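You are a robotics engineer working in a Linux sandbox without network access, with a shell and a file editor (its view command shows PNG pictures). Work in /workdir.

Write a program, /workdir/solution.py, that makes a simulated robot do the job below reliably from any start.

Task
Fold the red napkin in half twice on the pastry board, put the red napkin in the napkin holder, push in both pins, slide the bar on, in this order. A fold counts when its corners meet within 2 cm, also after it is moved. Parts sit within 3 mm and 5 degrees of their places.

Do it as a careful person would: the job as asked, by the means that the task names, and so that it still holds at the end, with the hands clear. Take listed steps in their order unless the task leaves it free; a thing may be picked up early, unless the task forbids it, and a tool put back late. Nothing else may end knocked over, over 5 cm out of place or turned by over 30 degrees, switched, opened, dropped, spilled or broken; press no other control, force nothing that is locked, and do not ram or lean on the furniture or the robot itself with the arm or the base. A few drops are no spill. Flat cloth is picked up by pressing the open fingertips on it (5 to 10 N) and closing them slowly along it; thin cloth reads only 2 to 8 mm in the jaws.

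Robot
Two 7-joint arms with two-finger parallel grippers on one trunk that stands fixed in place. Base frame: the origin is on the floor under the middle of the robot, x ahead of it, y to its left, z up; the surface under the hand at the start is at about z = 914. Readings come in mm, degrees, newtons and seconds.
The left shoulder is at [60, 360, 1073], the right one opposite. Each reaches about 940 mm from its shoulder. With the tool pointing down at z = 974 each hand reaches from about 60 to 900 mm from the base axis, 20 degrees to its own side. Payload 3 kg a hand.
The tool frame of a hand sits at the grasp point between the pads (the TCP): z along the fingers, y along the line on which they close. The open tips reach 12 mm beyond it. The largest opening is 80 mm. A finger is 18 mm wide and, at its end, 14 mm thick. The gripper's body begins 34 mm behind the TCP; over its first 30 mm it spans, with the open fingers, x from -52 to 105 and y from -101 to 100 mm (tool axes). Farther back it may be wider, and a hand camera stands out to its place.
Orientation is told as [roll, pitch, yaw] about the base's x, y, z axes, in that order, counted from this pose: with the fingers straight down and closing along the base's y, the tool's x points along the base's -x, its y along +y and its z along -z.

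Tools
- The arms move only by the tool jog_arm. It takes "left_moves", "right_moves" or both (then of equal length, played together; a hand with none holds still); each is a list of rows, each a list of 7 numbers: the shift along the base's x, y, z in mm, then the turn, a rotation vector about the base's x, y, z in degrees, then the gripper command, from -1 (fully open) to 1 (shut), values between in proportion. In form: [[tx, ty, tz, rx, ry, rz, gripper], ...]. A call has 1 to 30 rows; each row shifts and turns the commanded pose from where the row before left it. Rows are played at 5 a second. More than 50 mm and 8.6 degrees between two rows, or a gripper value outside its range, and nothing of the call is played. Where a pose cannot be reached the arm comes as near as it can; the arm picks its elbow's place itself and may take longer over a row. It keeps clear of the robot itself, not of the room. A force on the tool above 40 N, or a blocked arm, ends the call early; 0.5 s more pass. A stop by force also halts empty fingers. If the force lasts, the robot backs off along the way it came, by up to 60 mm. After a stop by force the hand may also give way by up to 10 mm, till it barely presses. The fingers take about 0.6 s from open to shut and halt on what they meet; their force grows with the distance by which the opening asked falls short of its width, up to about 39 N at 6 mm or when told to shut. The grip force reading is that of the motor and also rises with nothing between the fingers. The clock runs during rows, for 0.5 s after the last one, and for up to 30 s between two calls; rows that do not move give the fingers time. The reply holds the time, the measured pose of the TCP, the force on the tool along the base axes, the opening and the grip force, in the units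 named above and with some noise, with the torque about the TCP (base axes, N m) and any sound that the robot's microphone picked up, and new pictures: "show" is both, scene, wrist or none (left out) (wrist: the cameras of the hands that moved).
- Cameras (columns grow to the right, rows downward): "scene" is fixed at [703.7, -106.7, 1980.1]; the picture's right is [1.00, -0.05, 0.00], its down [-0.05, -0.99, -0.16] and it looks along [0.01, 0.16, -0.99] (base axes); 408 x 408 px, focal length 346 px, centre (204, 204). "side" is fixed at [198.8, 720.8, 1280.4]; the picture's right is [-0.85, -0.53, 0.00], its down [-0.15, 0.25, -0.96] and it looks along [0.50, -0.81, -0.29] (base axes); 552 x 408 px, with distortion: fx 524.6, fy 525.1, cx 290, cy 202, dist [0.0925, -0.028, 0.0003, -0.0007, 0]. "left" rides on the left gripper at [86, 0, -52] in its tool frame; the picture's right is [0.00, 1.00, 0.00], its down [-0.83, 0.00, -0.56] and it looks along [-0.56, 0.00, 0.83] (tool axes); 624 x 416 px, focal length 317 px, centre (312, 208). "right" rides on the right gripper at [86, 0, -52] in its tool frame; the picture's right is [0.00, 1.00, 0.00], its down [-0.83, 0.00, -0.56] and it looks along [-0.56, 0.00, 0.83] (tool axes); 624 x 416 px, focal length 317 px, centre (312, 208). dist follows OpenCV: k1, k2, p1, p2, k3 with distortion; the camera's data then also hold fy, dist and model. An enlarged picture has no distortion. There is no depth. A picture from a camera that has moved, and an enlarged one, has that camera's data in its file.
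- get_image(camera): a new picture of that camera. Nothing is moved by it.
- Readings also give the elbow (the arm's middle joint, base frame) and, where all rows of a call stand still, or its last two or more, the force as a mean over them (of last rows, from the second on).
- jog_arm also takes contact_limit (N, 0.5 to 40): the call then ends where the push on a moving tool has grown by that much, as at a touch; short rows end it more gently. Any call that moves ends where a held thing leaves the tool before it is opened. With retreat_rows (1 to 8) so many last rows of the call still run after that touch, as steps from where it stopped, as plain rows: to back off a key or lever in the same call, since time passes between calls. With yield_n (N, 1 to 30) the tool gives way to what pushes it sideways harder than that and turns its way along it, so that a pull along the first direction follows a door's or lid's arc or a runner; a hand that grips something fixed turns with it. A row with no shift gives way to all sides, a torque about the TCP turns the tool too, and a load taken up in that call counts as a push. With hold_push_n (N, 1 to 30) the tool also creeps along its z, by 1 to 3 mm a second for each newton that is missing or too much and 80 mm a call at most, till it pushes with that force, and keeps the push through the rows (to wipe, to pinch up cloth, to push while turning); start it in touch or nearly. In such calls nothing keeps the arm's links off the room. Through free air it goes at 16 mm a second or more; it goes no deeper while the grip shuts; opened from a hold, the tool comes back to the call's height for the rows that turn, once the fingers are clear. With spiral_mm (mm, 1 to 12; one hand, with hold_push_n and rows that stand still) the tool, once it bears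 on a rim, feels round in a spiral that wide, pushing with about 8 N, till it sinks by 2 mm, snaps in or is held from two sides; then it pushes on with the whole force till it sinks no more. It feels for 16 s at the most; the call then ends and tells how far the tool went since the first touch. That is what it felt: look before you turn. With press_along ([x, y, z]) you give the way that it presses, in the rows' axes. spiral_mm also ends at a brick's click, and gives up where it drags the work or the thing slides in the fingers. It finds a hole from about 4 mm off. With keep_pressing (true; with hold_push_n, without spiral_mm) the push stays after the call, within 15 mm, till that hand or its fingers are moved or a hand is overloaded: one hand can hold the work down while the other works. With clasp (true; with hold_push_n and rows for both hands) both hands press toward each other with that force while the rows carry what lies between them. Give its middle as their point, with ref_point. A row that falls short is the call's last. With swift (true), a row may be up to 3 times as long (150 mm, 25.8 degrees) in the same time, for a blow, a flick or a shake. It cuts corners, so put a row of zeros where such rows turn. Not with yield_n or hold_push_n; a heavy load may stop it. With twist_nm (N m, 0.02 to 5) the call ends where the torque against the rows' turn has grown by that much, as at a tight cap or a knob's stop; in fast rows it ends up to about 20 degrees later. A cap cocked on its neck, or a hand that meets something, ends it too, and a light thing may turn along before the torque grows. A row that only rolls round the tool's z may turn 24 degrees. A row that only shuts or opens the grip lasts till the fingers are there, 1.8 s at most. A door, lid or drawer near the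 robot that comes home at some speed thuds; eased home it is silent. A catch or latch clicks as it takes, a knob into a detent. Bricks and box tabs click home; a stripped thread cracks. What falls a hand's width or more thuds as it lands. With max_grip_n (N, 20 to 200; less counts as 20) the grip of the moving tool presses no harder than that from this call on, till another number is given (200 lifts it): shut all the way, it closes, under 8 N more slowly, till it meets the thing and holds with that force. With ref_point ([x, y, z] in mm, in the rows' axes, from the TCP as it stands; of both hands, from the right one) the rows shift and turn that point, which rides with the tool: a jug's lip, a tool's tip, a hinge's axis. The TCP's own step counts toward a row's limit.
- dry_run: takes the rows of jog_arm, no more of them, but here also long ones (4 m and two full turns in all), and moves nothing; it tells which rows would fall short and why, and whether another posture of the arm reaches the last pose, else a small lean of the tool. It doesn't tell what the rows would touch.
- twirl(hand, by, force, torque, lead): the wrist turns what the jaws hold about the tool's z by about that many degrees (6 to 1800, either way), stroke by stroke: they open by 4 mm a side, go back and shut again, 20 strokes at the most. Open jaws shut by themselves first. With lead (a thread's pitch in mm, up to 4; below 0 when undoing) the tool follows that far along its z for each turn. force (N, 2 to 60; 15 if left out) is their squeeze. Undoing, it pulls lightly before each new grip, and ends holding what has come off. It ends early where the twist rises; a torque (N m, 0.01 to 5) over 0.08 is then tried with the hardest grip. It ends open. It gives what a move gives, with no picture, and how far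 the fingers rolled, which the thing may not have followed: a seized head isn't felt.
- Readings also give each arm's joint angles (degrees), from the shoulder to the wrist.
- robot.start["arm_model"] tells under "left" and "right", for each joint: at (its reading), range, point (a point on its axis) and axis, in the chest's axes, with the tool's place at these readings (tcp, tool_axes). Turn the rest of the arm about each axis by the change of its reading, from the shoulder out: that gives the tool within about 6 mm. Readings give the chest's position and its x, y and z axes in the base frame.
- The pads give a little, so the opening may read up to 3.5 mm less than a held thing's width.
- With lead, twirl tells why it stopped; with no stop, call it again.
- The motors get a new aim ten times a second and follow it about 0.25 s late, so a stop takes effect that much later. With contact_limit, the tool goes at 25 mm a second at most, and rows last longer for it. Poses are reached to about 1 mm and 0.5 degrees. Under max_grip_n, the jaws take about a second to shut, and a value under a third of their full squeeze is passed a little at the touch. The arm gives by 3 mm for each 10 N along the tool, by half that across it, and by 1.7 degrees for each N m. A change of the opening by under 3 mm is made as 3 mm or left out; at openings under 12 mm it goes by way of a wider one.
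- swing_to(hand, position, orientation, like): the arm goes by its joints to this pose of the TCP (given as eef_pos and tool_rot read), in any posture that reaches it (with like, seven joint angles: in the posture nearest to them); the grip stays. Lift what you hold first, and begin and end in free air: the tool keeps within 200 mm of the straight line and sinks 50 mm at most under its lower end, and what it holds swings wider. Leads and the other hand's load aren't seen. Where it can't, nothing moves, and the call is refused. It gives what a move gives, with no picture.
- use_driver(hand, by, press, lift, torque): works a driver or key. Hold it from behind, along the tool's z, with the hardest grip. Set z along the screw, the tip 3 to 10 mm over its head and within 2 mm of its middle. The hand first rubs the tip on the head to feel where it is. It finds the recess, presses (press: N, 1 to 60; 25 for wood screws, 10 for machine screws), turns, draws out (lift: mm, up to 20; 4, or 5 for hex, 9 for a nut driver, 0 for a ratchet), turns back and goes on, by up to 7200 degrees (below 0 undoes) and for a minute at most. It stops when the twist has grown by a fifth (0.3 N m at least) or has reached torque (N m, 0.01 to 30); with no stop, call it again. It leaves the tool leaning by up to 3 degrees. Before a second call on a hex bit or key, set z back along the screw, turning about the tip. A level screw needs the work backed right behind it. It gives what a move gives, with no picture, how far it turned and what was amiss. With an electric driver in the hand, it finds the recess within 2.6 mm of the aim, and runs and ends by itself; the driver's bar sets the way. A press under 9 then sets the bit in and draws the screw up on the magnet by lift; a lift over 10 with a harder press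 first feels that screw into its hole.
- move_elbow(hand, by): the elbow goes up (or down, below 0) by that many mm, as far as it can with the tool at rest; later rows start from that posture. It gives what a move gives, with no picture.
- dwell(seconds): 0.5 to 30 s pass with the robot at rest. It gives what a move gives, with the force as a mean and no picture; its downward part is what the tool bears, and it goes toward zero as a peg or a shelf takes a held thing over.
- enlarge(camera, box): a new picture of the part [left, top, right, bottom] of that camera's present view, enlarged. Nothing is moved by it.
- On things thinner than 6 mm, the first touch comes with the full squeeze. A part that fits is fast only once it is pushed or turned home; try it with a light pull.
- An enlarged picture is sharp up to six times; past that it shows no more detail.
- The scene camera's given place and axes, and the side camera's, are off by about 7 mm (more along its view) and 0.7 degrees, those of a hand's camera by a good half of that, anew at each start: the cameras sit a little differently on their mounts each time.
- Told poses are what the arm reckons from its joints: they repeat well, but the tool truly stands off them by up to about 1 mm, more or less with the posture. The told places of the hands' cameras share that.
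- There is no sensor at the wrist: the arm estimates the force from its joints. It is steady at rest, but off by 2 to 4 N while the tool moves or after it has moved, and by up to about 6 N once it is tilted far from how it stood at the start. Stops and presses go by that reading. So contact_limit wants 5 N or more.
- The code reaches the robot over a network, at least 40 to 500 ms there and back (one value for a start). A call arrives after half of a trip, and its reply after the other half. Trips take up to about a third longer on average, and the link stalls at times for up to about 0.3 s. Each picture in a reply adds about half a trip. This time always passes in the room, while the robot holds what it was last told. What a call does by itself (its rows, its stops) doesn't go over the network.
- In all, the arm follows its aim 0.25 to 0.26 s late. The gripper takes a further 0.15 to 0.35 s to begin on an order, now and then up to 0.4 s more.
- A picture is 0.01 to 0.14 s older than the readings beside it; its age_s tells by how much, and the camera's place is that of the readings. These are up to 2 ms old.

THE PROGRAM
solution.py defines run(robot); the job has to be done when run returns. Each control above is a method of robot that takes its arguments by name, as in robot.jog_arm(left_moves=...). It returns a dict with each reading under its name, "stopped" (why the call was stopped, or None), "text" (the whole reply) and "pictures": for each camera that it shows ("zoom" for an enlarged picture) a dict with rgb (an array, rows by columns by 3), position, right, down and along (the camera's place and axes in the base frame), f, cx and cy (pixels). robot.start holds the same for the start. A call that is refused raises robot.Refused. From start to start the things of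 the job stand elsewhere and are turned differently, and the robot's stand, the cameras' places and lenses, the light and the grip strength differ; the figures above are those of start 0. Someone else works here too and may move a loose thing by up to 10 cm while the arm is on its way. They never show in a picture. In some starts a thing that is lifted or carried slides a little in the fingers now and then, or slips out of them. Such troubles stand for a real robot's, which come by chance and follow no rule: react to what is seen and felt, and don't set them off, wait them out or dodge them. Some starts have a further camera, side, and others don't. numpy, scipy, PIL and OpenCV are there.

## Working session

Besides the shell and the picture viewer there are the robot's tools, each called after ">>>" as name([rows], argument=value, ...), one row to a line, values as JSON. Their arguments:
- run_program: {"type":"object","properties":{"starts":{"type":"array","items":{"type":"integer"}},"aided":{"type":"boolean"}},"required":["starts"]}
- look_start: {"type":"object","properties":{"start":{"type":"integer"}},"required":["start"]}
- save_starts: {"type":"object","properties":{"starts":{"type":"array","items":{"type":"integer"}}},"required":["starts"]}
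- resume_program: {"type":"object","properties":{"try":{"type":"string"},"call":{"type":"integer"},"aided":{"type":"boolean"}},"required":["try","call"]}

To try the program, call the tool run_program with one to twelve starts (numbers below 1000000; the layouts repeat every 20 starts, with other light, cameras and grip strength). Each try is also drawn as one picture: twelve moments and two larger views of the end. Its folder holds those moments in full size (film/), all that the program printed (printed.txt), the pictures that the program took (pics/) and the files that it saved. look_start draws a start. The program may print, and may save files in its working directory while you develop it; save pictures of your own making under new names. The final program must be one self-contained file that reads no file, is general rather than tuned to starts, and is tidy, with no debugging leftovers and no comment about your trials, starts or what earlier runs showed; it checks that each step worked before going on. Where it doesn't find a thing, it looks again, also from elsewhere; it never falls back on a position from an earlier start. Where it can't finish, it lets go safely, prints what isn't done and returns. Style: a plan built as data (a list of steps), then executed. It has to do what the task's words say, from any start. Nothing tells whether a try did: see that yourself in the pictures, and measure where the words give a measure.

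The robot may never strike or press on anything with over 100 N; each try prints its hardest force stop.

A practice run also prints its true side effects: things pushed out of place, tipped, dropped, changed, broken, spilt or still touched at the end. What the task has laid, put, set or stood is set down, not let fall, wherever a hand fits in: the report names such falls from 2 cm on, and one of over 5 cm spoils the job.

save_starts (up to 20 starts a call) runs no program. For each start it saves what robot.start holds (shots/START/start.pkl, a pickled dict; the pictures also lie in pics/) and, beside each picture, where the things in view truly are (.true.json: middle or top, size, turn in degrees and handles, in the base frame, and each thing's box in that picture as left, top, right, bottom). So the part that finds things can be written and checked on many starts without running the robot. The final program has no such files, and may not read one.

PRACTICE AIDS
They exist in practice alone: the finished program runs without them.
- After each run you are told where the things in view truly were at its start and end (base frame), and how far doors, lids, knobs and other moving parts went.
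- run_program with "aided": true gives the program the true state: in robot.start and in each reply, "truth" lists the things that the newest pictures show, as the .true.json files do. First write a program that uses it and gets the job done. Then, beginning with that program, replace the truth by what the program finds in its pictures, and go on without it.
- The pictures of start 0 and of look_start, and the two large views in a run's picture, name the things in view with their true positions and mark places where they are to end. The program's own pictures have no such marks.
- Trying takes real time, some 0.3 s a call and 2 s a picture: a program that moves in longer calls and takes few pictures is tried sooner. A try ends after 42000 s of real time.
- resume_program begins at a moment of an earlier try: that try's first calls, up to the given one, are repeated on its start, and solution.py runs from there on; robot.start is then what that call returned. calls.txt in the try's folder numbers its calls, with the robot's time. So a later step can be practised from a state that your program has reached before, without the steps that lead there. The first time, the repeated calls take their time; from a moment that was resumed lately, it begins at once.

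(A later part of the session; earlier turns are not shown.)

```bash
cd /workdir && cat dev/base.py dev/centre.py dev/e10.py
```

```text
import math, time, pickle
import numpy as np, cv2
from scipy.spatial.transform import Rotation as Rot
HANDS=("left","right")
_LOG=open("log.txt","w")
_print=print
def print(*a): _print(*a,file=_LOG,flush=True)
DOWN=np.diag([-1.0,1.0,-1.0])
def V(*a): return np.array(a,float)
def rotv(v): return Rot.from_rotvec(np.asarray(v,float),degrees=True).as_matrix()
def tool(yaw=0.0,lean=0.0,toward=0.0):
    a=math.radians(toward)
    return rotv(lean*V(math.sin(a),-math.cos(a),0))@rotv([0,0,yaw])@DOWN
def grip(mm): return float(np.clip(1-mm/40.0,-1,1))
class Arms:
    def __init__(s,robot):
        s.r=robot; s.last=robot.start if 'left_eef_pos' in robot.start else robot.dwell(seconds=.5)
        s.gap={h:(s.last[h+"_finger_gap"] if s.last[h+"_gripper_force"]<8 else 0.0) for h in HANDS}
        s.cmd={h:(s.pos(h),s.rot(h)) for h in HANDS}; s.loose=set()
    def pos(s,h): return V(*s.last[h+"_eef_pos"])
    def rot(s,h): return Rot.from_euler("xyz",s.last[h+"_tool_rot"],degrees=True).as_matrix()@DOWN
    def force(s,h): return V(*s.last[h+"_contact_force"])
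    def jog(s,rows,**kw):
        t=time.time()
        s.last=s.r.jog_arm(**{h+"_moves":[[float(x) for x in r] for r in v] for h,v in rows.items()},**kw)
        L=s.last
        for h,v in rows.items():
            p,R=s.cmd[h]
            for r in v: p=p+r[:3]; R=rotv(r[3:6])@R
            if L['stopped'] or 'out of reach' in L['text']: p,R=s.pos(h),s.rot(h)
            elif 'hold_push_n' in kw: p=V(p[0],p[1],s.pos(h)[2]-.45*kw['hold_push_n']); s.loose.add(h)
            elif h in s.loose and p[2]>s.cmd[h][0][2]+4: p=V(p[0],p[1],s.pos(h)[2]); s.loose.discard(h)
            if np.linalg.norm(p-s.pos(h))>6: print('   >> OFF',h,(p-s.pos(h)).round(1)); p,R=s.pos(h),s.rot(h)
            s.cmd[h]=(p,R)
        print(f"t={L['t']:.1f} real={time.time()-t:.1f} n={len(list(rows.values())[0])}",*[f"| {h[0]} {L[h+'_eef_pos']} {L[h+'_tool_rot']} F{L[h+'_contact_force']} gap {L[h+'_finger_gap']} {L[h+'_gripper_force']}" for h in rows],L['stopped'] or '')
        for ln in L['text'].splitlines():
            if not ln.startswith(('t:','left_','right_','chest','left joints allow','right joints allow','stops so far','hardest press')): print('   >>',ln[:300])
        return L
    def path(s,paths,**kw):
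        rows={}
        for h,pts in paths.items():
            p,R=s.cmd[h]; rows[h]=[]
            for q,Q in pts:
                rows[h].append([*(q-p),*Rot.from_matrix(Q@R.T).as_rotvec(degrees=True),grip(s.gap[h])]); p,R=q,Q
        n=len(rows[h])
        for i in range(0,n,30):
            L=s.jog({h:r[i:i+30] for h,r in rows.items()},**kw)
            if L['stopped']: break
        return L
    def go(s,goals,step=40.0,turn=8.0,**kw):
        n=1; d={}
        for h,(q,Q) in goals.items():
            p,R=s.cmd[h]
            Q=R if Q is None else Q
            w=Rot.from_matrix(Q@R.T).as_rotvec(degrees=True)
            d[h]=(p,R,np.asarray(q,float)-p,w)
            n=max(n,math.ceil(np.linalg.norm(d[h][2])/step),math.ceil(np.linalg.norm(w)/turn))
        return s.path({h:[(p+v*k/n,rotv(w*k/n)@R) for k in range(1,n+1)] for h,(p,R,v,w) in d.items()},**kw)
    def jaws(s,gaps,n=1,**kw):
        rows={h:[[0]*6+[grip(s.gap[h]+(g-s.gap[h])*k/n)] for k in range(1,n+1)] for h,g in gaps.items()}
        s.gap.update(gaps)
        return s.jog(rows,**kw)
    def pic(s,cam,name=None,box=None):
        L=s.r.get_image(camera=cam) if box is None else s.r.enlarge(camera=cam,box=box)
        p=L['pictures'][cam if box is None else 'zoom']
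        if name:
            cv2.imwrite(name+'.png',p['rgb'][:,:,::-1]); pickle.dump(dict(p,truth=L.get('truth')),open(name+'.pkl','wb'))
        s.seen=L
        return p
    def true(s,name,L=None):
        return [t for t in (L or s.seen)['truth'] if t['name']==name]
LAY=[703.7,493.3,529.3,338.8,589.2,563.5,611.8,717.5,719.4,693.0,685.6,684.7,706.6,620.5,635.9,634.1,664.5,664.7,700.5,595.9]
def which(robot):
    return int(np.argmin(np.abs(np.array(LAY)-robot.start['pictures']['scene']['position'][0])))
def unit(v): return np.asarray(v,float)/np.linalg.norm(v)
def proj(p,X):
    d=np.asarray(X,float)-p['position']
    z=d@p['along']
    return np.stack([p['cx']+p['f']*(d@p['right'])/z,p['cy']+p['f']*(d@p['down'])/z],-1)
def boxof(p,lo,hi):
    uv=proj(p,[[x,y,z] for x in(lo[0],hi[0]) for y in(lo[1],hi[1]) for z in(lo[2],hi[2])])
    h,w=p['rgb'].shape[:2]
    a=np.clip(uv.min(0),0,[w,h]); b=np.clip(uv.max(0),0,[w,h])
    return [int(a[0]),int(a[1]),int(b[0]),int(b[1])]
def shot(A,cam,name,lo=(560,-190,915),hi=(920,200,1000)):
    A.pic(cam,name,boxof(A.cams[cam],lo,hi))
    for t in A.true('red napkin'): print('  NAP',name,t['own_corners'],t['top_z'],t['lies_open'])
def named(C):
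    C=np.array(C,float); d=C-C.mean(0)
    return {k:C[np.argmax(d[:,0]*a+d[:,1]*b)] for k,(a,b) in dict(nl=(-1,1),nr=(-1,-1),fl=(1,1),fr=(1,-1)).items()}
Z=V(0,0,1)
SH={'left':V(60,360,1073),'right':V(60,-360,1073)}
SG={'left':1,'right':-1}
def stretch(h,p,R):
    z=R[:,2]; d=p-207*z-SH[h]; a=d@z
    return math.hypot(a,np.linalg.norm(d-a*z)-88)
def reachable(h,p,yaw,toward=None,least=0,limit=700):
    if toward is None: d=p-SH[h]; toward=math.degrees(math.atan2(d[1],d[0]))
    for lean in range(least,50):
        R=tool(yaw,lean,toward)
        if stretch(h,p,R)<limit: break
    return R
def slerp(R0,R1,s): return rotv(s*Rot.from_matrix(R1@R0.T).as_rotvec(degrees=True))@R0
def ang(v): return math.degrees(math.atan2(v[1],v[0]))
def dirv(a): return V(math.cos(math.radians(a)),math.sin(math.radians(a)),0)
def at(p,z): return V(p[0],p[1],z)
def tilt(R,lean,toward): return tool(0,lean,toward)@DOWN@R
def nap(A,cam='scene',name=None):
    if cam in('scene','side') and name: shot(A,cam,name,hi=(960,200,960))
    else: A.pic(cam,name)
    return np.array(A.true('red napkin')[0]['own_corners'])
HAND=np.array([(0,y,-54,22) for y in range(-80,81,20)]+[(0,y,-76,32) for y in range(-70,71,20)]+[(0,y,z,13) for y in(-28,28) for z in(0,-20)]
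   +[(88,0,-54,24),(55,0,-85,14),(42,42,-125,32),(42,-42,-125,32)]+[(0,0,z,48) for z in(-130,-165,-200,-235,-255)],float)
def body(h,p,R):
    z=R[:,2]; F=p-207*z; d=F-SH[h]; W=F-88*unit(d-(d@z)*z)
    e=W-SH[h]; n=min(np.linalg.norm(e),719); e=unit(e); a=(326.6**2-392.8**2+n*n)/(2*n)
    E=SH[h]+a*e+math.sqrt(max(326.6**2-a*a,0))*unit(Z-e[2]*e)
    return np.vstack([np.c_[p+HAND[:,:3]@R.T,HAND[:,3]],[[*(W+(E-W)*s),64] for s in np.linspace(0,1,9)]])
def clear(P):
    a,b=[body(h,*P[h]) for h in HANDS]
    D=np.linalg.norm(a[:,None,:3]-b[None,:,:3],axis=2)-a[:,None,3]-b[None,:,3]
    i,j=np.unravel_index(D.argmin(),D.shape)
    return round(D.min()),int(i),int(j)
PRESS=dict(hold_push_n=7,press_along=[0,0,-1])
def centre(A,robot):
    C=named(A.true('red napkin',robot.start)[0]['own_corners'])
    B=A.true('pastry board',robot.start)[0]; bc=V(*B['top']); bx=dirv(B['yaw']+90); by=dirv(B['yaw']+180)
    mid=(C['nl']+C['nr'])/2; u=unit(at(C['fl']+C['fr']-2*mid,0)); w=np.cross(Z,u)
    goal=bc+bx*max((mid-bc)@bx,-153)
    P={h:at(mid+u*190+w*SG[h]*118,927) for h in HANDS}; Q={h:at(goal+bx*190+by*SG[h]*118,927) for h in HANDS}
    R={h:reachable(h,Q[h]+13*Z,0,0) for h in HANDS}
    for h in HANDS: A.gap[h]=14
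    A.go({h:(P[h]+Z*70,R[h]) for h in HANDS})
    A.go({h:(P[h]+Z*17,R[h]) for h in HANDS},step=25)
    kw=dict(hold_push_n=4,press_along=[0,0,-1])
    A.jaws({h:14 for h in HANDS},n=5,**kw)
    A.go({h:(A.pos(h)+Q[h]-P[h],None) for h in HANDS},step=8,**kw)
    A.go({h:(A.pos(h)+Z*60,None) for h in HANDS},step=30)
    print('goal',goal); nap(A,'side','a_side'); print(A.true('pastry board'))
    return bc,bx,by
def line(A,way,R1,step=16):
    paths={}
    h0=list(way)[0]; P0=[A.cmd[h0][0]]+list(way[h0]); ns=[max(1,math.ceil(np.linalg.norm(b-a)/step)) for a,b in zip(P0,P0[1:])]
    for h in way:
        P=[A.cmd[h][0]]+list(way[h]); pts=[a+(b-a)*k/n for a,b,n in zip(P,P[1:],ns) for k in range(1,n+1)]
        paths[h]=[(p,slerp(A.cmd[h][1],R1[h],(k+1)/len(pts))) for k,p in enumerate(pts)]
    return A.path(paths)
def edge(l,r):
    w=unit(at(l-r,0)); return at((l+r)/2,938),np.cross(w,Z),w
def press(A,hs,F,n=5): A.jaws({h:A.gap[h] for h in hs},n=n,hold_push_n=F,press_along=[0,0,-1])
def stroke(A,h,d,L,lift=2):
    p=A.pos(h); R=A.cmd[h][1]
    A.go({h:(p+Z*4,R)})
    A.path({h:[(p+Z*lift+d*s,R) for s in np.linspace(0,L,math.ceil(L/9)+1)]+[(p+d*L+Z*z,R) for z in(20,50)]})
def fold1(A,bc,bx,by):
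    C=named(A.true('red napkin')[0]['own_corners'])
    P={};R0={}; a0=ang(bx)
    for h in HANDS:
        sg=SG[h]; P[h]=at(C['n'+h[0]]+bx*10-by*sg*10,927); R0[h]=tool(a0-135*sg,1.2,-45*sg); A.gap[h]=44
    A.go({h:(P[h]+Z*80+bx*60,tool(-70*SG[h])) for h in HANDS})
    A.go({h:(P[h]+Z*70,R0[h]) for h in HANDS})
    A.pic('left','b_left'); A.pic('right','b_right')
    A.go({h:(P[h]+Z*16,R0[h]) for h in HANDS},step=25)
    press(A,HANDS,7)
    A.go({h:(A.cmd[h][0]-by*SG[h]*7,None) for h in HANDS},step=3,**PRESS)
    for h in HANDS: A.gap[h]=0
    A.jaws({h:0 for h in HANDS},n=2)
    half=np.linalg.norm(A.pos('left')-A.pos('right'))/2-1
    A.go({h:(A.pos(h)+Z*15-by*SG[h]*1,None) for h in HANDS},step=10)
    far=bc+bx*(-175+175)
    if far[0]<750: far=far+bx*(750-far[0])
    A.go({h:(at(far-bx*258+by*SG[h]*half,995),None) for h in HANDS},step=18)
    O=nap(A,'side','c_side'); m,u,w=edge(O[3],O[2])
    line(A,{h:[m-u*d+w*SG[h]*half+Z*z for d,z in((160,115),(130,110),(75,58))] for h in HANDS},{h:reachable(h,m+w*SG[h]*half,ang(u)-55*SG[h]) for h in HANDS})
    A.pic('left','d_left');A.pic('right','d_right'); O=nap(A,'side','d_side'); m,u,w=edge(O[3],O[2]); G={}
    for h in HANDS:
        q=m-u*26+w*SG[h]*half+Z*10; G[h]=(q,reachable(h,q,ang(u)-45*SG[h],ang(u)-45*SG[h]))
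    A.go(G,step=12)
    nap(A,'side','e_side')
    A.jaws({h:50 for h in HANDS})
    A.go({h:(A.pos(h)+Z*55+u*8+w*SG[h]*8,None) for h in HANDS},step=20)
    O=nap(A,'side','f_side'); m,u,w=edge(O[3],O[2]); D={}; G={}
    for h,c in zip(HANDS,(O[3],O[2])):
        D[h]=unit(u+w*SG[h]); A.gap[h]=13
        G[h]=(at(c,944)-D[h]*70,reachable(h,at(c,942)+D[h]*22,ang(u)-135*SG[h],ang(D[h]),limit=708))
    A.go({h:(p+Z*40,R) for h,(p,R) in G.items()}); A.go(G,step=20); press(A,HANDS,6)
    stroke(A,'right',D['right'],92); A.pic('right','g_right')
    p,R=G['right']; line(A,{'right':[p+Z*25,p]},{'right':R},step=30); press(A,['right'],6)
    stroke(A,'left',D['left'],92); A.pic('left','g_left')
    A.go({'right':(p+Z*70,R)})
    O=nap(A,'side','g_side'); print('RES1',O[0]-O[3],O[1]-O[2])
    return O
def turn(A,O,bc,bx,by):
    m,u,w=edge(O[3],O[2]); c=at(m-u*73,928); a0=ang(u); da=ang(by)-a0; g=at(bc,928); h='left'
    R=rotv([0,0,-da])@reachable(h,g+Z*13,a0+da-90,a0+da-90); A.gap[h]=80
    A.go({h:(c+Z*60,R),'right':(V(600,-260,1060),tool(100))})
    A.go({h:(c+Z*17,R)},step=25); F0=A.force(h)[2]
    press(A,[h],8+F0); print('torque',A.last['left_wrist_torque'])
    N=14; z=A.cmd[h][0][2]
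    A.path({h:[(at(c+(g-c)*min(1,k/N/.6),z),rotv([0,0,da*k/N])@R) for k in range(1,N+1)]},hold_push_n=8+F0,press_along=[0,0,-1]); print('torque',A.last['left_wrist_torque'])
    A.go({h:(A.pos(h)+Z*60,None)},step=30)
    O=nap(A,'side','h_side'); print('RES2',O[0]-O[3],O[1]-O[2],ang(O[2]-O[3])-ang(bx),A.true('pastry board')[0]['top'])
    return O
def pinch(A,h,p,R,op,F,slide=V(0,0,0)):
    A.gap[h]=op
    A.go({h:(p+Z*60,R)})
    A.pic(h,'i_'+h)
    A.go({h:(p+Z*17,R)},step=25)
    press(A,[h],F)
    if slide.any(): A.go({h:(A.cmd[h][0]+slide,None)},step=3,**PRESS)
    A.gap[h]=0
    A.jaws({h:0},n=2)
def fold2(A,O,bc,bx,by):
    u=unit(at(O[2]-O[3],0)); w=np.cross(Z,u); a0=ang(u)
    nl=(O[0]+O[3])/2; nr=nl-w*146
    A.go({'left':(at(nl+w*20,1000),tool(-120)),'right':(at(nr-w*100,1010),tool(135))})
    p=at(nl+u*11-w*11,928)
    pinch(A,'left',p,tool(a0-135,2.2,a0-45),48,7)
    A.go({'left':(at(p-w*8,954),tool(a0-100,20,a0-100))},step=10)
    O1=nap(A,'side','i_side'); print('RES3',A.last['left_finger_gap'],(O1[0]-A.pos('left')).round(),(O1[3]-A.pos('left')).round())
    p=at(nr+u*(11+(O1[2]-O[2])@u)+w*(11+5),928)
    pinch(A,'right',p,tool(a0+135,2.2,a0+45),48,7,w*7)
    A.go({'right':(at(A.pos('right')+w*2,954),tool(a0+100,20,a0+100))},step=10)
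    half=np.linalg.norm(A.pos('left')-A.pos('right'))/2; print('half',half)
    far=bc+bx*(-175+170)
    if far[0]<750: far=far+bx*(750-far[0])
    A.go({h:(at(far-bx*258+by*SG[h]*half,995),None) for h in HANDS},step=18)
    O=nap(A,'side','j_side'); m=at(O[2]-by*73,938); u=bx; w=by; a0=ang(u)
    line(A,{h:[m-u*d+w*SG[h]*half+Z*z for d,z in((160,118),(130,113),(75,62))] for h in HANDS},{h:tool(a0-72*SG[h],20,a0-72*SG[h]) for h in HANDS})
    A.pic('left','k_left');A.pic('right','k_right'); O=nap(A,'side','k_side'); m=at((O[1]+O[2])/2-by*73,938)
    A.go({h:(m-u*26+w*SG[h]*half+Z*16,tool(a0-65*SG[h],20,a0-65*SG[h])) for h in HANDS},step=12); nap(A,'side','l_side')
    A.jaws({h:50 for h in HANDS})
    A.go({h:(A.pos(h)+Z*55+u*8+w*SG[h]*12,None) for h in HANDS},step=20)
    A.pic('left','m_left');A.pic('right','m_right'); O=nap(A,'side','m_side')
    c=at((O[1]+O[2])/2-w*73-u*73,947)
    for h,o in(HANDS,HANDS[::-1]):
        d=unit(u+w*SG[h]); A.gap={h:13,o:13}
        A.go({k:(c+Z*60+w*SG[k]*110,None) for k in HANDS})
        G={h:(c+d*40,reachable(h,c+d*125,a0-135*SG[h],ang(d),limit=708)),o:(c-d*62+Z*3,tool(ang(d),22,ang(d)))}
        A.go({k:(p+Z*45,R) for k,(p,R) in G.items()}); A.go(G,step=20); press(A,HANDS,6)
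        stroke(A,h,d,85,2.5); A.pic(h,'n_'+h); A.go({o:(G[o][0]+Z*50,None)},step=25)
    O=nap(A,'side','n_side')
    print('RES4',(O-O.mean(0)).round().tolist())
    return O
def run(robot):
    A=Arms(robot); A.cams=robot.start['pictures']; s=which(robot); print('start',s,time.time())
    fr=centre(A,robot)
    O=fold1(A,*fr)
    O=turn(A,O,*fr)
    O=fold2(A,O,*fr)
    A.go({'left':(V(600,280,1080),tool(-60)),'right':(at(O.mean(0)-V(40,73,0),1080),tool(60))}); A.pic('right','o_right')
    print(time.time())
```

```bash
cd /workdir && cat dev/e11.py dev/t1.py truth.py grid.py; ls runs/012_start0 runs/013_start0; cat shots/0/pics/*scene*.true.json | head -150
```

```text
def tr(A,name,cam='scene'):
    A.pic(cam); return [(t['centre'],t['yaw'],t['tilt']) for t in A.true(name) if 'centre' in t]
def run(robot):
    A=Arms(robot); A.cams=robot.start['pictures']; s=which(robot); print('start',s,time.time())
    S=robot.start
    for k,(p,R) in enumerate([(V(560,230,1150),(0,0,0)),(V(700,210,1060),(-70,0,0)),(V(660,190,1020),(-150,0,0)),(V(660,190,1030),(-60,20,120))]):
        A.go({h:(p*[1,SG[h],1],tool(R[0]*SG[h],R[1],R[2]*SG[h])) for h in HANDS})
        for h in HANDS: A.pic(h,f'cal{k}_{h}')
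    pins=sorted([V(*t['centre']) for t in A.true('brass pin',S)],key=lambda p:p[0]); bar=A.true('weight bar',S)[0]; H=V(*[t for t in A.true('napkin holder',S) if 'top' in t][0]['top'])
    A.go({'left':(at(pins[0]/2+pins[1]/2,1060),tool(-90)),'right':(at(H,1080),tool(90))})
    A.pic('left','pins_left');A.pic('right','holder_right')
    for k,(p,sx) in enumerate(zip(pins,(116,-116))):
        q=H+V(sx,0,0); A.gap={'left':30,'right':30}
        A.go({'left':(at(p,1005),tool(-90)),'right':(at(q,1000),tool(90))}); A.pic('left',f'pin{k}_left'); A.pic('right',f'socket{k}_right')
        A.go({'left':(at(p+V(0,2*k,0),962),None)},step=20); A.jaws({'left':0}); A.pic('left',f'pinheld{k}_left')
        A.go({'left':(at(p,966),None)}); A.go({'left':(at(p,1010),None)},step=15)
        print(tr(A,'brass pin','left'),tr(A,'pin block'))
        m=V(560,0,0)
        A.go({'left':(at(m,1010),None)}); A.go({'left':(at(m,964),None)},step=20); A.go({'left':(at(m,954),None)},step=1.5,contact_limit=5)
        print(tr(A,'brass pin','left'))
        A.jaws({'left':30}); A.go({'left':(at(m,1010),None)},step=20); A.pic('left',f'stood{k}_left'); print(tr(A,'brass pin','left'))
        A.go({'left':(V(600,280,1030),None),'right':(at(m,1005),None)}); A.pic('right',f'stood{k}_right')
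        A.go({'right':(at(m,960),None)},step=20); A.jaws({'right':0}); A.go({'right':(at(m,1000),None)},step=20); print(tr(A,'brass pin','right'))
        A.go({'right':(at(q,1000),None)}); A.pic('right',f'over{k}_right')
        A.go({'right':(at(q,992),None)})
        for z in range(988,955,-4):
            L=A.go({'right':(at(q,z),None)},step=2)
            if L['stopped'] or A.force('right')[2]>30: break
        print(tr(A,'brass pin','right'))
        A.jaws({'right':30}); A.go({'right':(at(q,1010),None)},step=20);A.pic('right',f'in{k}_right'); print(tr(A,'brass pin','right'))
    b=V(*bar['centre']); y=(bar['yaw']+135)%180-135; A.gap={'left':44,'right':44}
    A.go({'left':(at(b,1070),tool(y-90))}); A.pic('left','bar0_left')
    A.go({'left':(at(b,1010),tool(y))}); A.pic('left','bar1_left')
    A.go({'left':(at(b,929),None)},step=20); A.jaws({'left':0}); A.go({'left':(at(b,980),None)},step=15); print(A.last['left_wrist_torque'],tr(A,'weight bar','left'))
    m=V(720,90,0)
    A.go({'left':(at(m,980),tool(0))}); A.pic('right','barheld_right'); A.go({'left':(at(m,950),None)}); A.go({'left':(at(m,936),None)},step=2,contact_limit=12)
    A.jaws({'left':44}); A.go({'left':(at(m,1010),None)})
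    A.go({'left':(V(600,400,1080),None),'right':(at(m,1010),reachable('right',at(m,945),0,0))}); A.pic('right','bar2_right')
    A.go({'right':(at(m,945),None)},step=20); A.jaws({'right':0}); A.go({'right':(at(m,1020),None)},step=15); print(tr(A,'weight bar','right'))
    A.go({'right':(at(H,1020),None)}); A.pic('right','bar3_right'); print(tr(A,'weight bar','right'))
    A.go({'right':(at(H,930),None)},step=4,contact_limit=14); print(tr(A,'weight bar','right'))
    A.jaws({'right':44}); A.go({'right':(at(H,1080),None)}); A.go({'right':(at(H,1080),tool(90))}); A.pic('right','end_right')
    print(time.time())
import sys,pickle,glob,time; sys.path[:0]=['.']
from truth import truth
exec(''.join(open(f).read() for f in sorted(glob.glob('src/[123]_*.py'))).replace("    if best < 1.2","    global BEST; BEST=best\n    if best < 1.2"))
np.set_printoptions(precision=1,suppress=True,linewidth=200)
def posefrom(p):
    y=vec(*p['right']); z=vec(*p['along'])*.8283-vec(*p['down'])*.5602; x=np.cross(y,z); R=np.c_[x,y,z]
    return vec(*p['position'])-R@[86,0,-52],R
def mk(p,gap=80,mount=np.zeros(6),stone=None):
    if isinstance(p,str): p=pickle.load(open(p,'rb'))
    v=View(p,posefrom(p),gap,mount,stone_tone(p['rgb']) if stone is None else stone); v.truth=p.get('truth'); return v
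def tr(f,*a):
    try: return f(*a)
    except Failed as e: return None
if __name__=='__main__':
  for s in range(20):
    S=pickle.load(open(f'shots/{s}/start.pkl','rb')); T=truth(s); g=lambda n,k='centre':[t for t in T if t['name']==n and k in t]
    vs=[mk(S['pictures'][h]) for h in HANDS]; o=[s]; t0=time.time()
    b=tr(find_board,vs); B=g('pastry board','top')[0]
    o.append('board '+(f"{(b.centre-B['top'])[:2]} {wrap(b.yaw-B['yaw'],90):.1f}" if b else '-'))
    n=bounding_rect(napkin_outline(vs,Rect(vec(*B['top']),B['yaw']+90,350,350))); N=bounding_rect(np.array(g('red napkin')[0]['own_corners']))
    o.append(f"nap {(n.centre-N.centre)[:2]} {n.yaw-N.yaw:.1f} {n.length:.0f} {n.width:.0f}")
    h=tr(find_holder,vs[1:]); o.append('hold '+(f"{(h.centre-g('napkin holder')[0]['centre'])[:2]} {h.yaw:.1f}" if h else '-'))
    b=tr(find_bar,vs[0],914); B=g('weight bar')[0]; o.append(f'bar {BEST:.1f} '+(f"{(b.centre-B['centre'])[:2]} {wrap(b.yaw-B['yaw'],180):.1f}" if b else '-'))
    P=[vec(*t['centre']) for t in g('brass pin')]
    o.append('pins '+' '.join(str(min([(f-p)[:2] for p in P] or [f[:2]],key=norm)) for f in upright_pins(vs[0],934,40)))
    print(*o,f'{time.time()-t0:.1f}',sep=' | ')
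  for d in('runs/013_start0','runs/013_start17'):
    M={};St={}
    for h in HANDS:
        vs=[mk(f'{d}/cal{k}_{h}.pkl') for k in range(4)]; St[h]=stone_tone(vs[0].rgb); t0=time.time(); M[h]=fit_mount(vs); print(h,M[h][:3],M[h][3:]*10,time.time()-t0)
    L=lambda n,g:mk(f'{d}/{n}.pkl',g,M[n.split('_')[1]],St[n.split('_')[1]])
    for n,g in(('cal0_left',80),('pins_left',80),('pin0_left',30),('pin1_left',30)): v=L(n,g); print(n,upright_pins(v,934,40),[t['centre'] for t in v.truth if t['name']=='brass pin'])
    for n in('stood0_left','stood0_right','stood1_left','stood1_right'): print(n,upright_pins(L(n,30),914,56))
    for n in('in0_right','in1_right','end_right'): print(n,upright_pins(L(n,30),940,38))
    for n in('socket0_right','socket1_right','over0_right','over1_right','in0_right','holder_right','end_right'): print(n,find_rings([L(n,30)],Rect(vec(690,-300,940),0,300,60),.25).tolist())
    for n in('cal0_left','pins_left','bar0_left'): print(n,tr(find_bar,L(n,80),914),BEST)
import json,glob
def truth(s):
    out={}
    for f in sorted(glob.glob(f'/workdir/shots/{s}/pics/*.true.json')):
        for t in json.load(open(f))['things']:
            t=dict(t); t.pop('box',None)
            k=json.dumps(t)
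            out[k]=t
    return list(out.values())
if __name__=='__main__':
    I=lambda v:','.join(str(int(x)) for x in v)
    for s in range(20):
        o=[]
        for t in sorted(truth(s),key=lambda t:t['name']):
            n=t['name'].split()[-1]
            if 'corners' in t: o.append(f"\n     {t['name']} {' '.join(I(c) for c in t['corners'])} {t['top_z']}")
            elif 'top' in t: o.append(f"{n} {I(t['top'])}/{I(t['size'])}/{t['yaw']:.0f}")
            elif 'size' in t:
                if n=='holder': o.append(I(t['size']))
                elif n=='pin': o.append(f"{n} {I(t['centre'])}/{I(t['size'])}")
                elif n in('stopper','block'): o.append(f"{n} {I(t['centre'][:2])}")
                else: o.append(f"{n} {I(t['centre'])}/{I(t['size'])}/{t['yaw']:.0f}")
            elif s==1: o.append(str(t))
        print(s,'; '.join(o))
import sys,cv2,numpy as np,os
out,nc=sys.argv[1],int(sys.argv[2]); fs=sys.argv[3:]
W=int(os.environ.get('W',624)); H=int(os.environ.get('H',W*2//3))
ims=[]
for f in fs:
    im=cv2.imread(f); s=min(W/im.shape[1],H/im.shape[0]); im=cv2.resize(im,None,fx=s,fy=s,interpolation=cv2.INTER_AREA)
    c=np.zeros((H,W,3),np.uint8); c[:im.shape[0],:im.shape[1]]=im[:H,:W]
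    lab=os.path.basename(f)[:-4]
    if os.environ.get('D'): lab=f.split('/')[1].split('_')[-1]+' '+lab
    cv2.putText(c,lab,(3,14),0,.5,(0,255,255),1); ims.append(c)
while len(ims)%nc: ims.append(np.zeros((H,W,3),np.uint8))
cv2.imwrite(out,np.vstack([np.hstack(ims[i:i+nc]) for i in range(0,len(ims),nc)]))
runs/012_start0:
a_side.pkl
a_side.png
b_left.pkl
b_left.png
b_right.pkl
b_right.png
c_side.pkl
c_side.png
calls.txt
d_left.pkl
d_left.png
d_right.pkl
d_right.png
d_side.pkl
d_side.png
e_side.pkl
e_side.png
f_side.pkl
f_side.png
film
film.png
g_left.pkl
g_left.png
g_right.pkl
g_right.png
g_side.pkl
g_side.png
h_side.pkl
h_side.png
i_left.pkl
i_left.png
i_right.pkl
i_right.png
i_side.pkl
i_side.png
j_side.pkl
j_side.png
k_left.pkl
k_left.png
k_right.pkl
k_right.png
k_side.pkl
k_side.png
l_side.pkl
l_side.png
log.txt
m_left.pkl
m_left.png
m_right.pkl
m_right.png
m_side.pkl
m_side.png
n_left.pkl
n_left.png
n_right.pkl
n_right.png
n_side.pkl
n_side.png
o_right.pkl
o_right.png
pics
printed.txt
solution.py

runs/013_start0:
bar0_left.pkl
bar0_left.png
bar1_left.pkl
bar1_left.png
bar2_right.pkl
bar2_right.png
bar3_right.pkl
bar3_right.png
barheld_right.pkl
barheld_right.png
cal0_left.pkl
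cal0_left.png
cal0_right.pkl
cal0_right.png
cal1_left.pkl
cal1_left.png
cal1_right.pkl
cal1_right.png
cal2_left.pkl
cal2_left.png
cal2_right.pkl
cal2_right.png
cal3_left.pkl
cal3_left.png
cal3_right.pkl
cal3_right.png
calls.txt
end_right.pkl
end_right.png
film
film.png
holder_right.pkl
holder_right.png
in0_right.pkl
in0_right.png
in1_right.pkl
in1_right.png
log.txt
over0_right.pkl
over0_right.png
over1_right.pkl
over1_right.png
pics
pin0_left.pkl
pin0_left.png
pin1_left.pkl
pin1_left.png
pinheld0_left.pkl
pinheld0_left.png
pinheld1_left.pkl
pinheld1_left.png
pins_left.pkl
pins_left.png
printed.txt
socket0_right.pkl
socket0_right.png
socket1_right.pkl
socket1_right.png
solution.py
stood0_left.pkl
stood0_left.png
stood0_right.pkl
stood0_right.png
stood1_left.pkl
stood1_left.png
stood1_right.pkl
stood1_right.png
{"time_s": 0.0, "things": [{"name": "red napkin", "centre": [755.0, 17.0, 927.0], "corners": [[612.0, -124.0, 915.0], [905.0, -128.0, 927.0], [900.0, 166.0, 927.0], [606.0, 157.0, 915.0]], "top_z": 943.0, "own_corners": [[606.0, 157.0, 915.0], [612.0, -124.0, 915.0], [905.0, -128.0, 927.0], [900.0, 166.0, 927.0]], "lies_open": 0.97, "box": [168, 165, 271, 265]}, {"name": "pastry board", "top": [809.0, 14.0, 926.0], "size": [350.0, 350.0], "yaw": -89.0}, {"name": "napkin holder", "top": [690.0, -300.0, 922.0], "size": [210.0, 210.0], "yaw": 0.0}, {"name": "weight bar", "centre": [666.0, 314.0, 923.0], "size": [254.0, 22.0, 18.0], "yaw": -3.0, "tilt": 0, "foot_top_z": [914.0, 932.0], "box": [145, 119, 225, 128]}, {"name": "brass pin", "centre": [647.0, 370.0, 946.0], "size": [8.0, 8.0, 56.0], "yaw": -92.0, "tilt": 0, "foot_top_z": [918.0, 974.0]}, {"name": "brass pin", "centre": [697.0, 368.0, 946.0], "size": [8.0, 8.0, 56.0], "yaw": -92.0, "tilt": 0, "foot_top_z": [918.0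, 974.0]}, {"name": "bottle stopper", "centre": [661.0, 253.0, 924.0], "size": [23.0, 27.0, 71.0], "yaw": -174.0, "tilt": 81, "foot_top_z": [906.0, 941.0], "box": [173, 136, 196, 146]}, {"name": "pin block", "centre": [672.0, 369.0, 924.0], "size": [100.0, 36.0, 20.0], "yaw": -2.0, "tilt": 0, "foot_top_z": [914.0, 934.0], "box": [171, 100, 202, 114]}, {"name": "napkin holder", "centre": [690.0, -300.0, 927.0], "size": [254.0, 226.0, 26.0], "yaw": 0.0, "tilt": 0, "foot_top_z": [914.0, 940.0], "box": [156, 283, 249, 370]}]}
```

View /workdir/start0/pics/000_side.png

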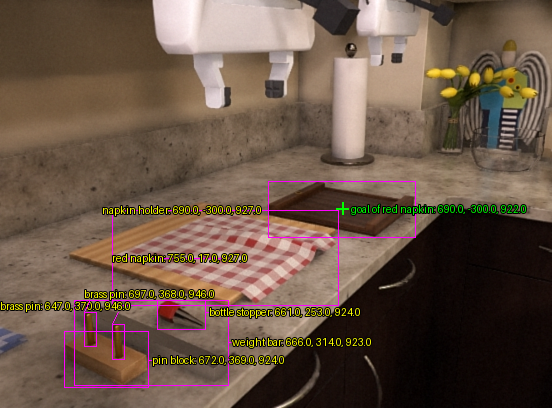

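View /workdir/start0/pics/000_scene.png

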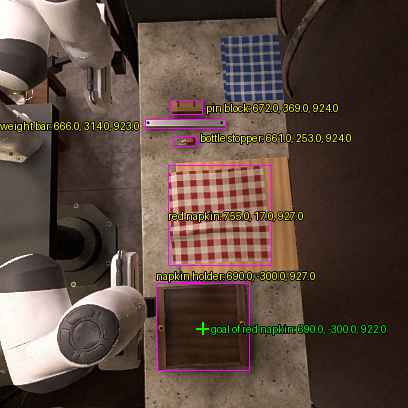

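```bash
cd /workdir && python3 truth.py | cut -c1-330 && D=1 W=390 python3 grid.py v/g.png 4 runs/012_start{0,1,4,17}/g_side.png runs/012_start{0,1,4,17}/h_side.png runs/012_start{0,1,4,17}/m_side.png runs/012_start{0,1,4,17}/o_right.png; grep -h RES runs/012*/log.txt; nproc
```

```text
0 stopper 661,253; pin 647,370,946/8,8,56; pin 697,368,946/8,8,56; holder 690,-300,922/210,210/0; 254,226,26; board 809,14,926/350,350/-89; block 672,369; 
     red napkin 612,-124,915 905,-128,927 900,166,927 606,157,915 943.0; bar 666,314,923/254,22,18/-3
1 stopper 661,204; pin 674,372,946/8,8,56; pin 721,354,946/8,8,56; {'name': 'cutlery drawer', 'centre': [736.0, -305.0, 786.0], 'handles': [[511.0, -305.0, 815.0]], 'moves': 'slides', 'axis': [-1.0, 0.0, 0.0], 'now': 0.0, 'shut_open': [0.0, 380.0]}; holder 690,-350,922/210,210/0; 254,226,26; board 807,-32,926/350,350/-87; board 
     red napkin 860,-200,927 869,93,927 574,99,915 568,-184,915 940.0; bar 697,271,923/254,22,18/7
2 stopper 661,253; pin 705,397,946/8,8,56; pin 752,413,946/8,8,56; holder 690,-300,922/210,210/0; 254,226,26; board 792,6,926/350,350/-91; board 792,6,920/350,350,12/-91; block 728,405; 
     red napkin 612,-114,927 908,-101,927 887,192,926 593,166,915 943.0; bar 701,310,923/254,22,18/5
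3 stopper 661,253; pin 636,402,946/8,8,56; pin 685,391,946/8,8,56; holder 690,-300,922/210,210/0; 254,226,26; board 743,17,926/350,350/-89; board 743,17,920/350,350,12/-89; block 661,397; 
     red napkin 607,-110,927 902,-123,927 907,171,927 609,171,927 943.0; bar 683,328,923/254,22,18/-3
4 stopper 661,253; pin 613,409,946/8,8,56; pin 654,379,946/8,8,56; holder 690,-300,922/210,210/0; 254,226,26; board 716,43,926/350,350/-91; board 716,43,920/350,350,12/-91; block 634,394; 
     red napkin 568,-133,927 864,-136,926 859,158,927 561,148,927 943.0; bar 689,304,923/254,22,18/2
5 stopper 661,253; pin 602,401,946/8,8,56; pin 646,426,946/8,8,56; holder 690,-300,922/210,210/0; 254,226,26; board 730,24,926/350,350/-93; board 730,24,920/350,350,12/-93; block 624,414; 
     red napkin 573,-108,927 869,-119,927 871,175,927 573,172,927 943.0; bar 722,313,923/254,22,18/5
6 stopper 661,203; pin 705,327,946/8,8,56; pin 747,354,946/8,8,56; holder 690,-350,922/210,210/0; 254,226,26; board 807,-38,926/350,350/-90; board 807,-38,920/350,350,12/-90; block 726,341; 
     red napkin 579,-149,915 873,-154,927 870,140,927 575,132,915 941.0; bar 669,257,923/254,22,18/4
7 stopper 661,203; pin 673,274,946/8,8,56; pin 721,288,946/8,8,56; holder 690,-350,922/210,210/0; 254,226,26; board 784,-22,926/350,350/-93; board 784,-22,920/350,350,12/-93; block 697,281; 
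     red napkin 606,-171,927 902,-176,927 898,118,927 602,110,920 943.0; bar 572,313,923/254,22,18/88
8 stopper 661,254; pin 576,424,946/8,8,56; pin 621,401,946/8,8,56; holder 690,-300,922/210,210/0; 254,226,26; board 794,11,926/350,350/-88; board 794,11,920/350,350,12/-88; block 598,412; 
     red napkin 606,-129,924 901,-144,927 908,150,927 610,152,927 943.0; bar 708,317,923/254,22,18/4
9 pin 677,406,946/8,8,56; pin 722,383,946/8,8,56; holder 690,-300,922/210,210/0; 254,226,26; board 714,13,926/350,350/-91; board 714,13,920/350,350,12/-91; 
     red napkin 887,-144,927 901,149,926 603,159,927 591,-122,927 943.0; bar 822,307,923/254,22,18/4
10 stopper 661,254; pin 622,393,946/8,8,56; pin 671,399,946/8,8,56; holder 690,-300,922/210,210/0; 254,226,26; board 730,17,926/350,350/-88; block 647,396; 
     red napkin 582,-100,927 879,-100,927 871,193,927 573,181,927 943.0; bar 749,328,923/254,22,18/0
11 stopper 661,254; pin 599,405,946/8,8,56; pin 646,389,946/8,8,56; holder 690,-300,922/210,210/0; 254,226,26; board 736,26,926/350,350/-88; board 736,26,920/350,350,12/-88; block 623,397; 
     red napkin 597,-145,927 892,-119,927 858,172,927 563,133,927 943.0; bar 727,319,923/254,22,18/6
12 stopper 661,253; pin 672,322,946/8,8,56; pin 714,348,946/8,8,56; holder 690,-300,922/210,210/0; 254,226,26; board 786,19,926/350,350/-88; board 786,19,920/350,350,12/-88; block 693,335; 
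     red napkin 587,-100,915 880,-105,927 877,189,927 583,181,915 943.0; bar 778,369,923/254,22,18/-91
13 stopper 661,203; pin 646,379,946/8,8,56; pin 696,371,946/8,8,56; holder 690,-350,922/210,210/0; 254,226,26; board 763,-20,926/350,350/-87; board 763,-20,920/350,350,12/-87; block 671,375; 
     red napkin 593,-148,927 889,-161,927 894,132,927 596,133,927 943.0; bar 701,270,923/254,22,18/5
14 stopper 661,203; pin 682,367,946/8,8,56; pin 730,351,946/8,8,56; holder 690,-350,922/210,210/0; 254,226,26; board 817,-31,926/350,350/-89; board 817,-31,920/350,350,12/-89; block 706,359; 
     red napkin 615,-165,915 903,-152,927 886,140,927 592,119,915 942.0; bar 666,273,923/254,22,18/1
15 stopper 661,253; pin 668,390,946/8,8,56; pin 718,389,946/8,8,56; holder 690,-300,922/210,210/0; 254,226,26; board 754,20,926/350,350/-90; board 754,20,920/350,350,12/-90; block 693,390; 
     red napkin 869,-153,927 888,140,927 590,155,927 574,-126,927 943.0; bar 713,332,923/254,22,18/-2
16 stopper 661,253; pin 706,423,946/8,8,56; pin 754,407,946/8,8,56; holder 690,-300,922/210,210/0; 254,226,26; board 787,7,926/350,350/-89; board 787,7,920/350,350,12/-89; block 730,415; 
     red napkin 609,-141,927 905,-123,927 879,169,927 586,139,915 943.0; bar 672,322,923/254,22,18/6
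17 stopper 661,253; pin 608,382,946/8,8,56; pin 654,402,946/8,8,56; holder 690,-300,922/210,210/0; 254,226,26; board 742,14,926/350,350/-91; board 742,14,920/350,350,12/-91; block 631,392; 
     red napkin 612,-99,927 908,-103,927 904,191,927 606,182,927 941.0; bar 728,302,923/254,22,18/1
18 stopper 661,253; pin 636,379,946/8,8,56; pin 686,383,946/8,8,56; holder 690,-300,922/210,210/0; 254,226,26; board 775,18,926/350,350/-87; board 775,18,920/350,350,12/-87; block 661,381; 
     red napkin 599,-110,927 895,-107,927 885,186,927 587,171,927 943.0; bar 697,303,923/254,22,18/-2
19 stopper 661,253; pin 695,401,946/8,8,56; pin 745,399,946/8,8,56; holder 690,-300,922/210,210/0; 254,226,26; board 768,18,926/350,350/-88; board 768,18,920/350,350,12/-88; block 720,400; 
     red napkin 593,-143,927 890,-142,927 880,152,927 582,137,927 943.0; bar 676,331,923/254,22,18/-1
RES1 [-4. -6.  4.] [-6.  4. 10.]
RES2 [ 6. -4.  4.] [-5. -5. 10.] -2.759385422261964 [809.0, 14.0, 926.0]
RES3 2.4 [2. 7. 8.] [-2. -4. -7.]
RES4 [[17.0, 0.0, -1.0], [-7.0, 0.0, 0.0], [-12.0, 2.0, -2.0], [1.0, -2.0, 2.0]]
RES1 [-1. -4.  4.] [-10.  11.  15.]
RES2 [ 4. -2.  4.] [-13.  -7.  15.] -3.5886345585415675 [807.0, -32.0, 926.0]
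RES3 2.3 [ 2.  7. 12.] [ -1.  -6. -12.]
RES4 [[14.0, 8.0, -4.0], [-6.0, 4.0, -0.0], [4.0, 6.0, -4.0], [-12.0, -18.0, 10.0]]
RES1 [14. -9.  8.] [16.  4.  7.]
RES2 [ 9. 14.  9.] [-4. 17.  7.] -1.7263109939062655 [742.0, 14.0, 926.0]
RES3 2.1 [-2. -8.  9.] [ -4. -13.  -9.]
RES4 [[10.0, 14.0, -2.0], [-6.0, 12.0, -4.0], [2.0, -16.0, -4.0], [-4.0, -8.0, 10.0]]
RES1 [ 1. -9. 11.] [-7.  4. 11.]
RES2 [ 8. -1. 11.] [-6. -7. 11.] -2.3093362760633225 [716.0, 43.0, 926.0]
RES3 1.7 [ 1.  4. 11.] [-1. -5. -8.]
RES4 [[13.0, 4.0, -2.0], [-7.0, 4.0, 0.0], [0.0, 6.0, -2.0], [-7.0, -14.0, 3.0]]
2
```

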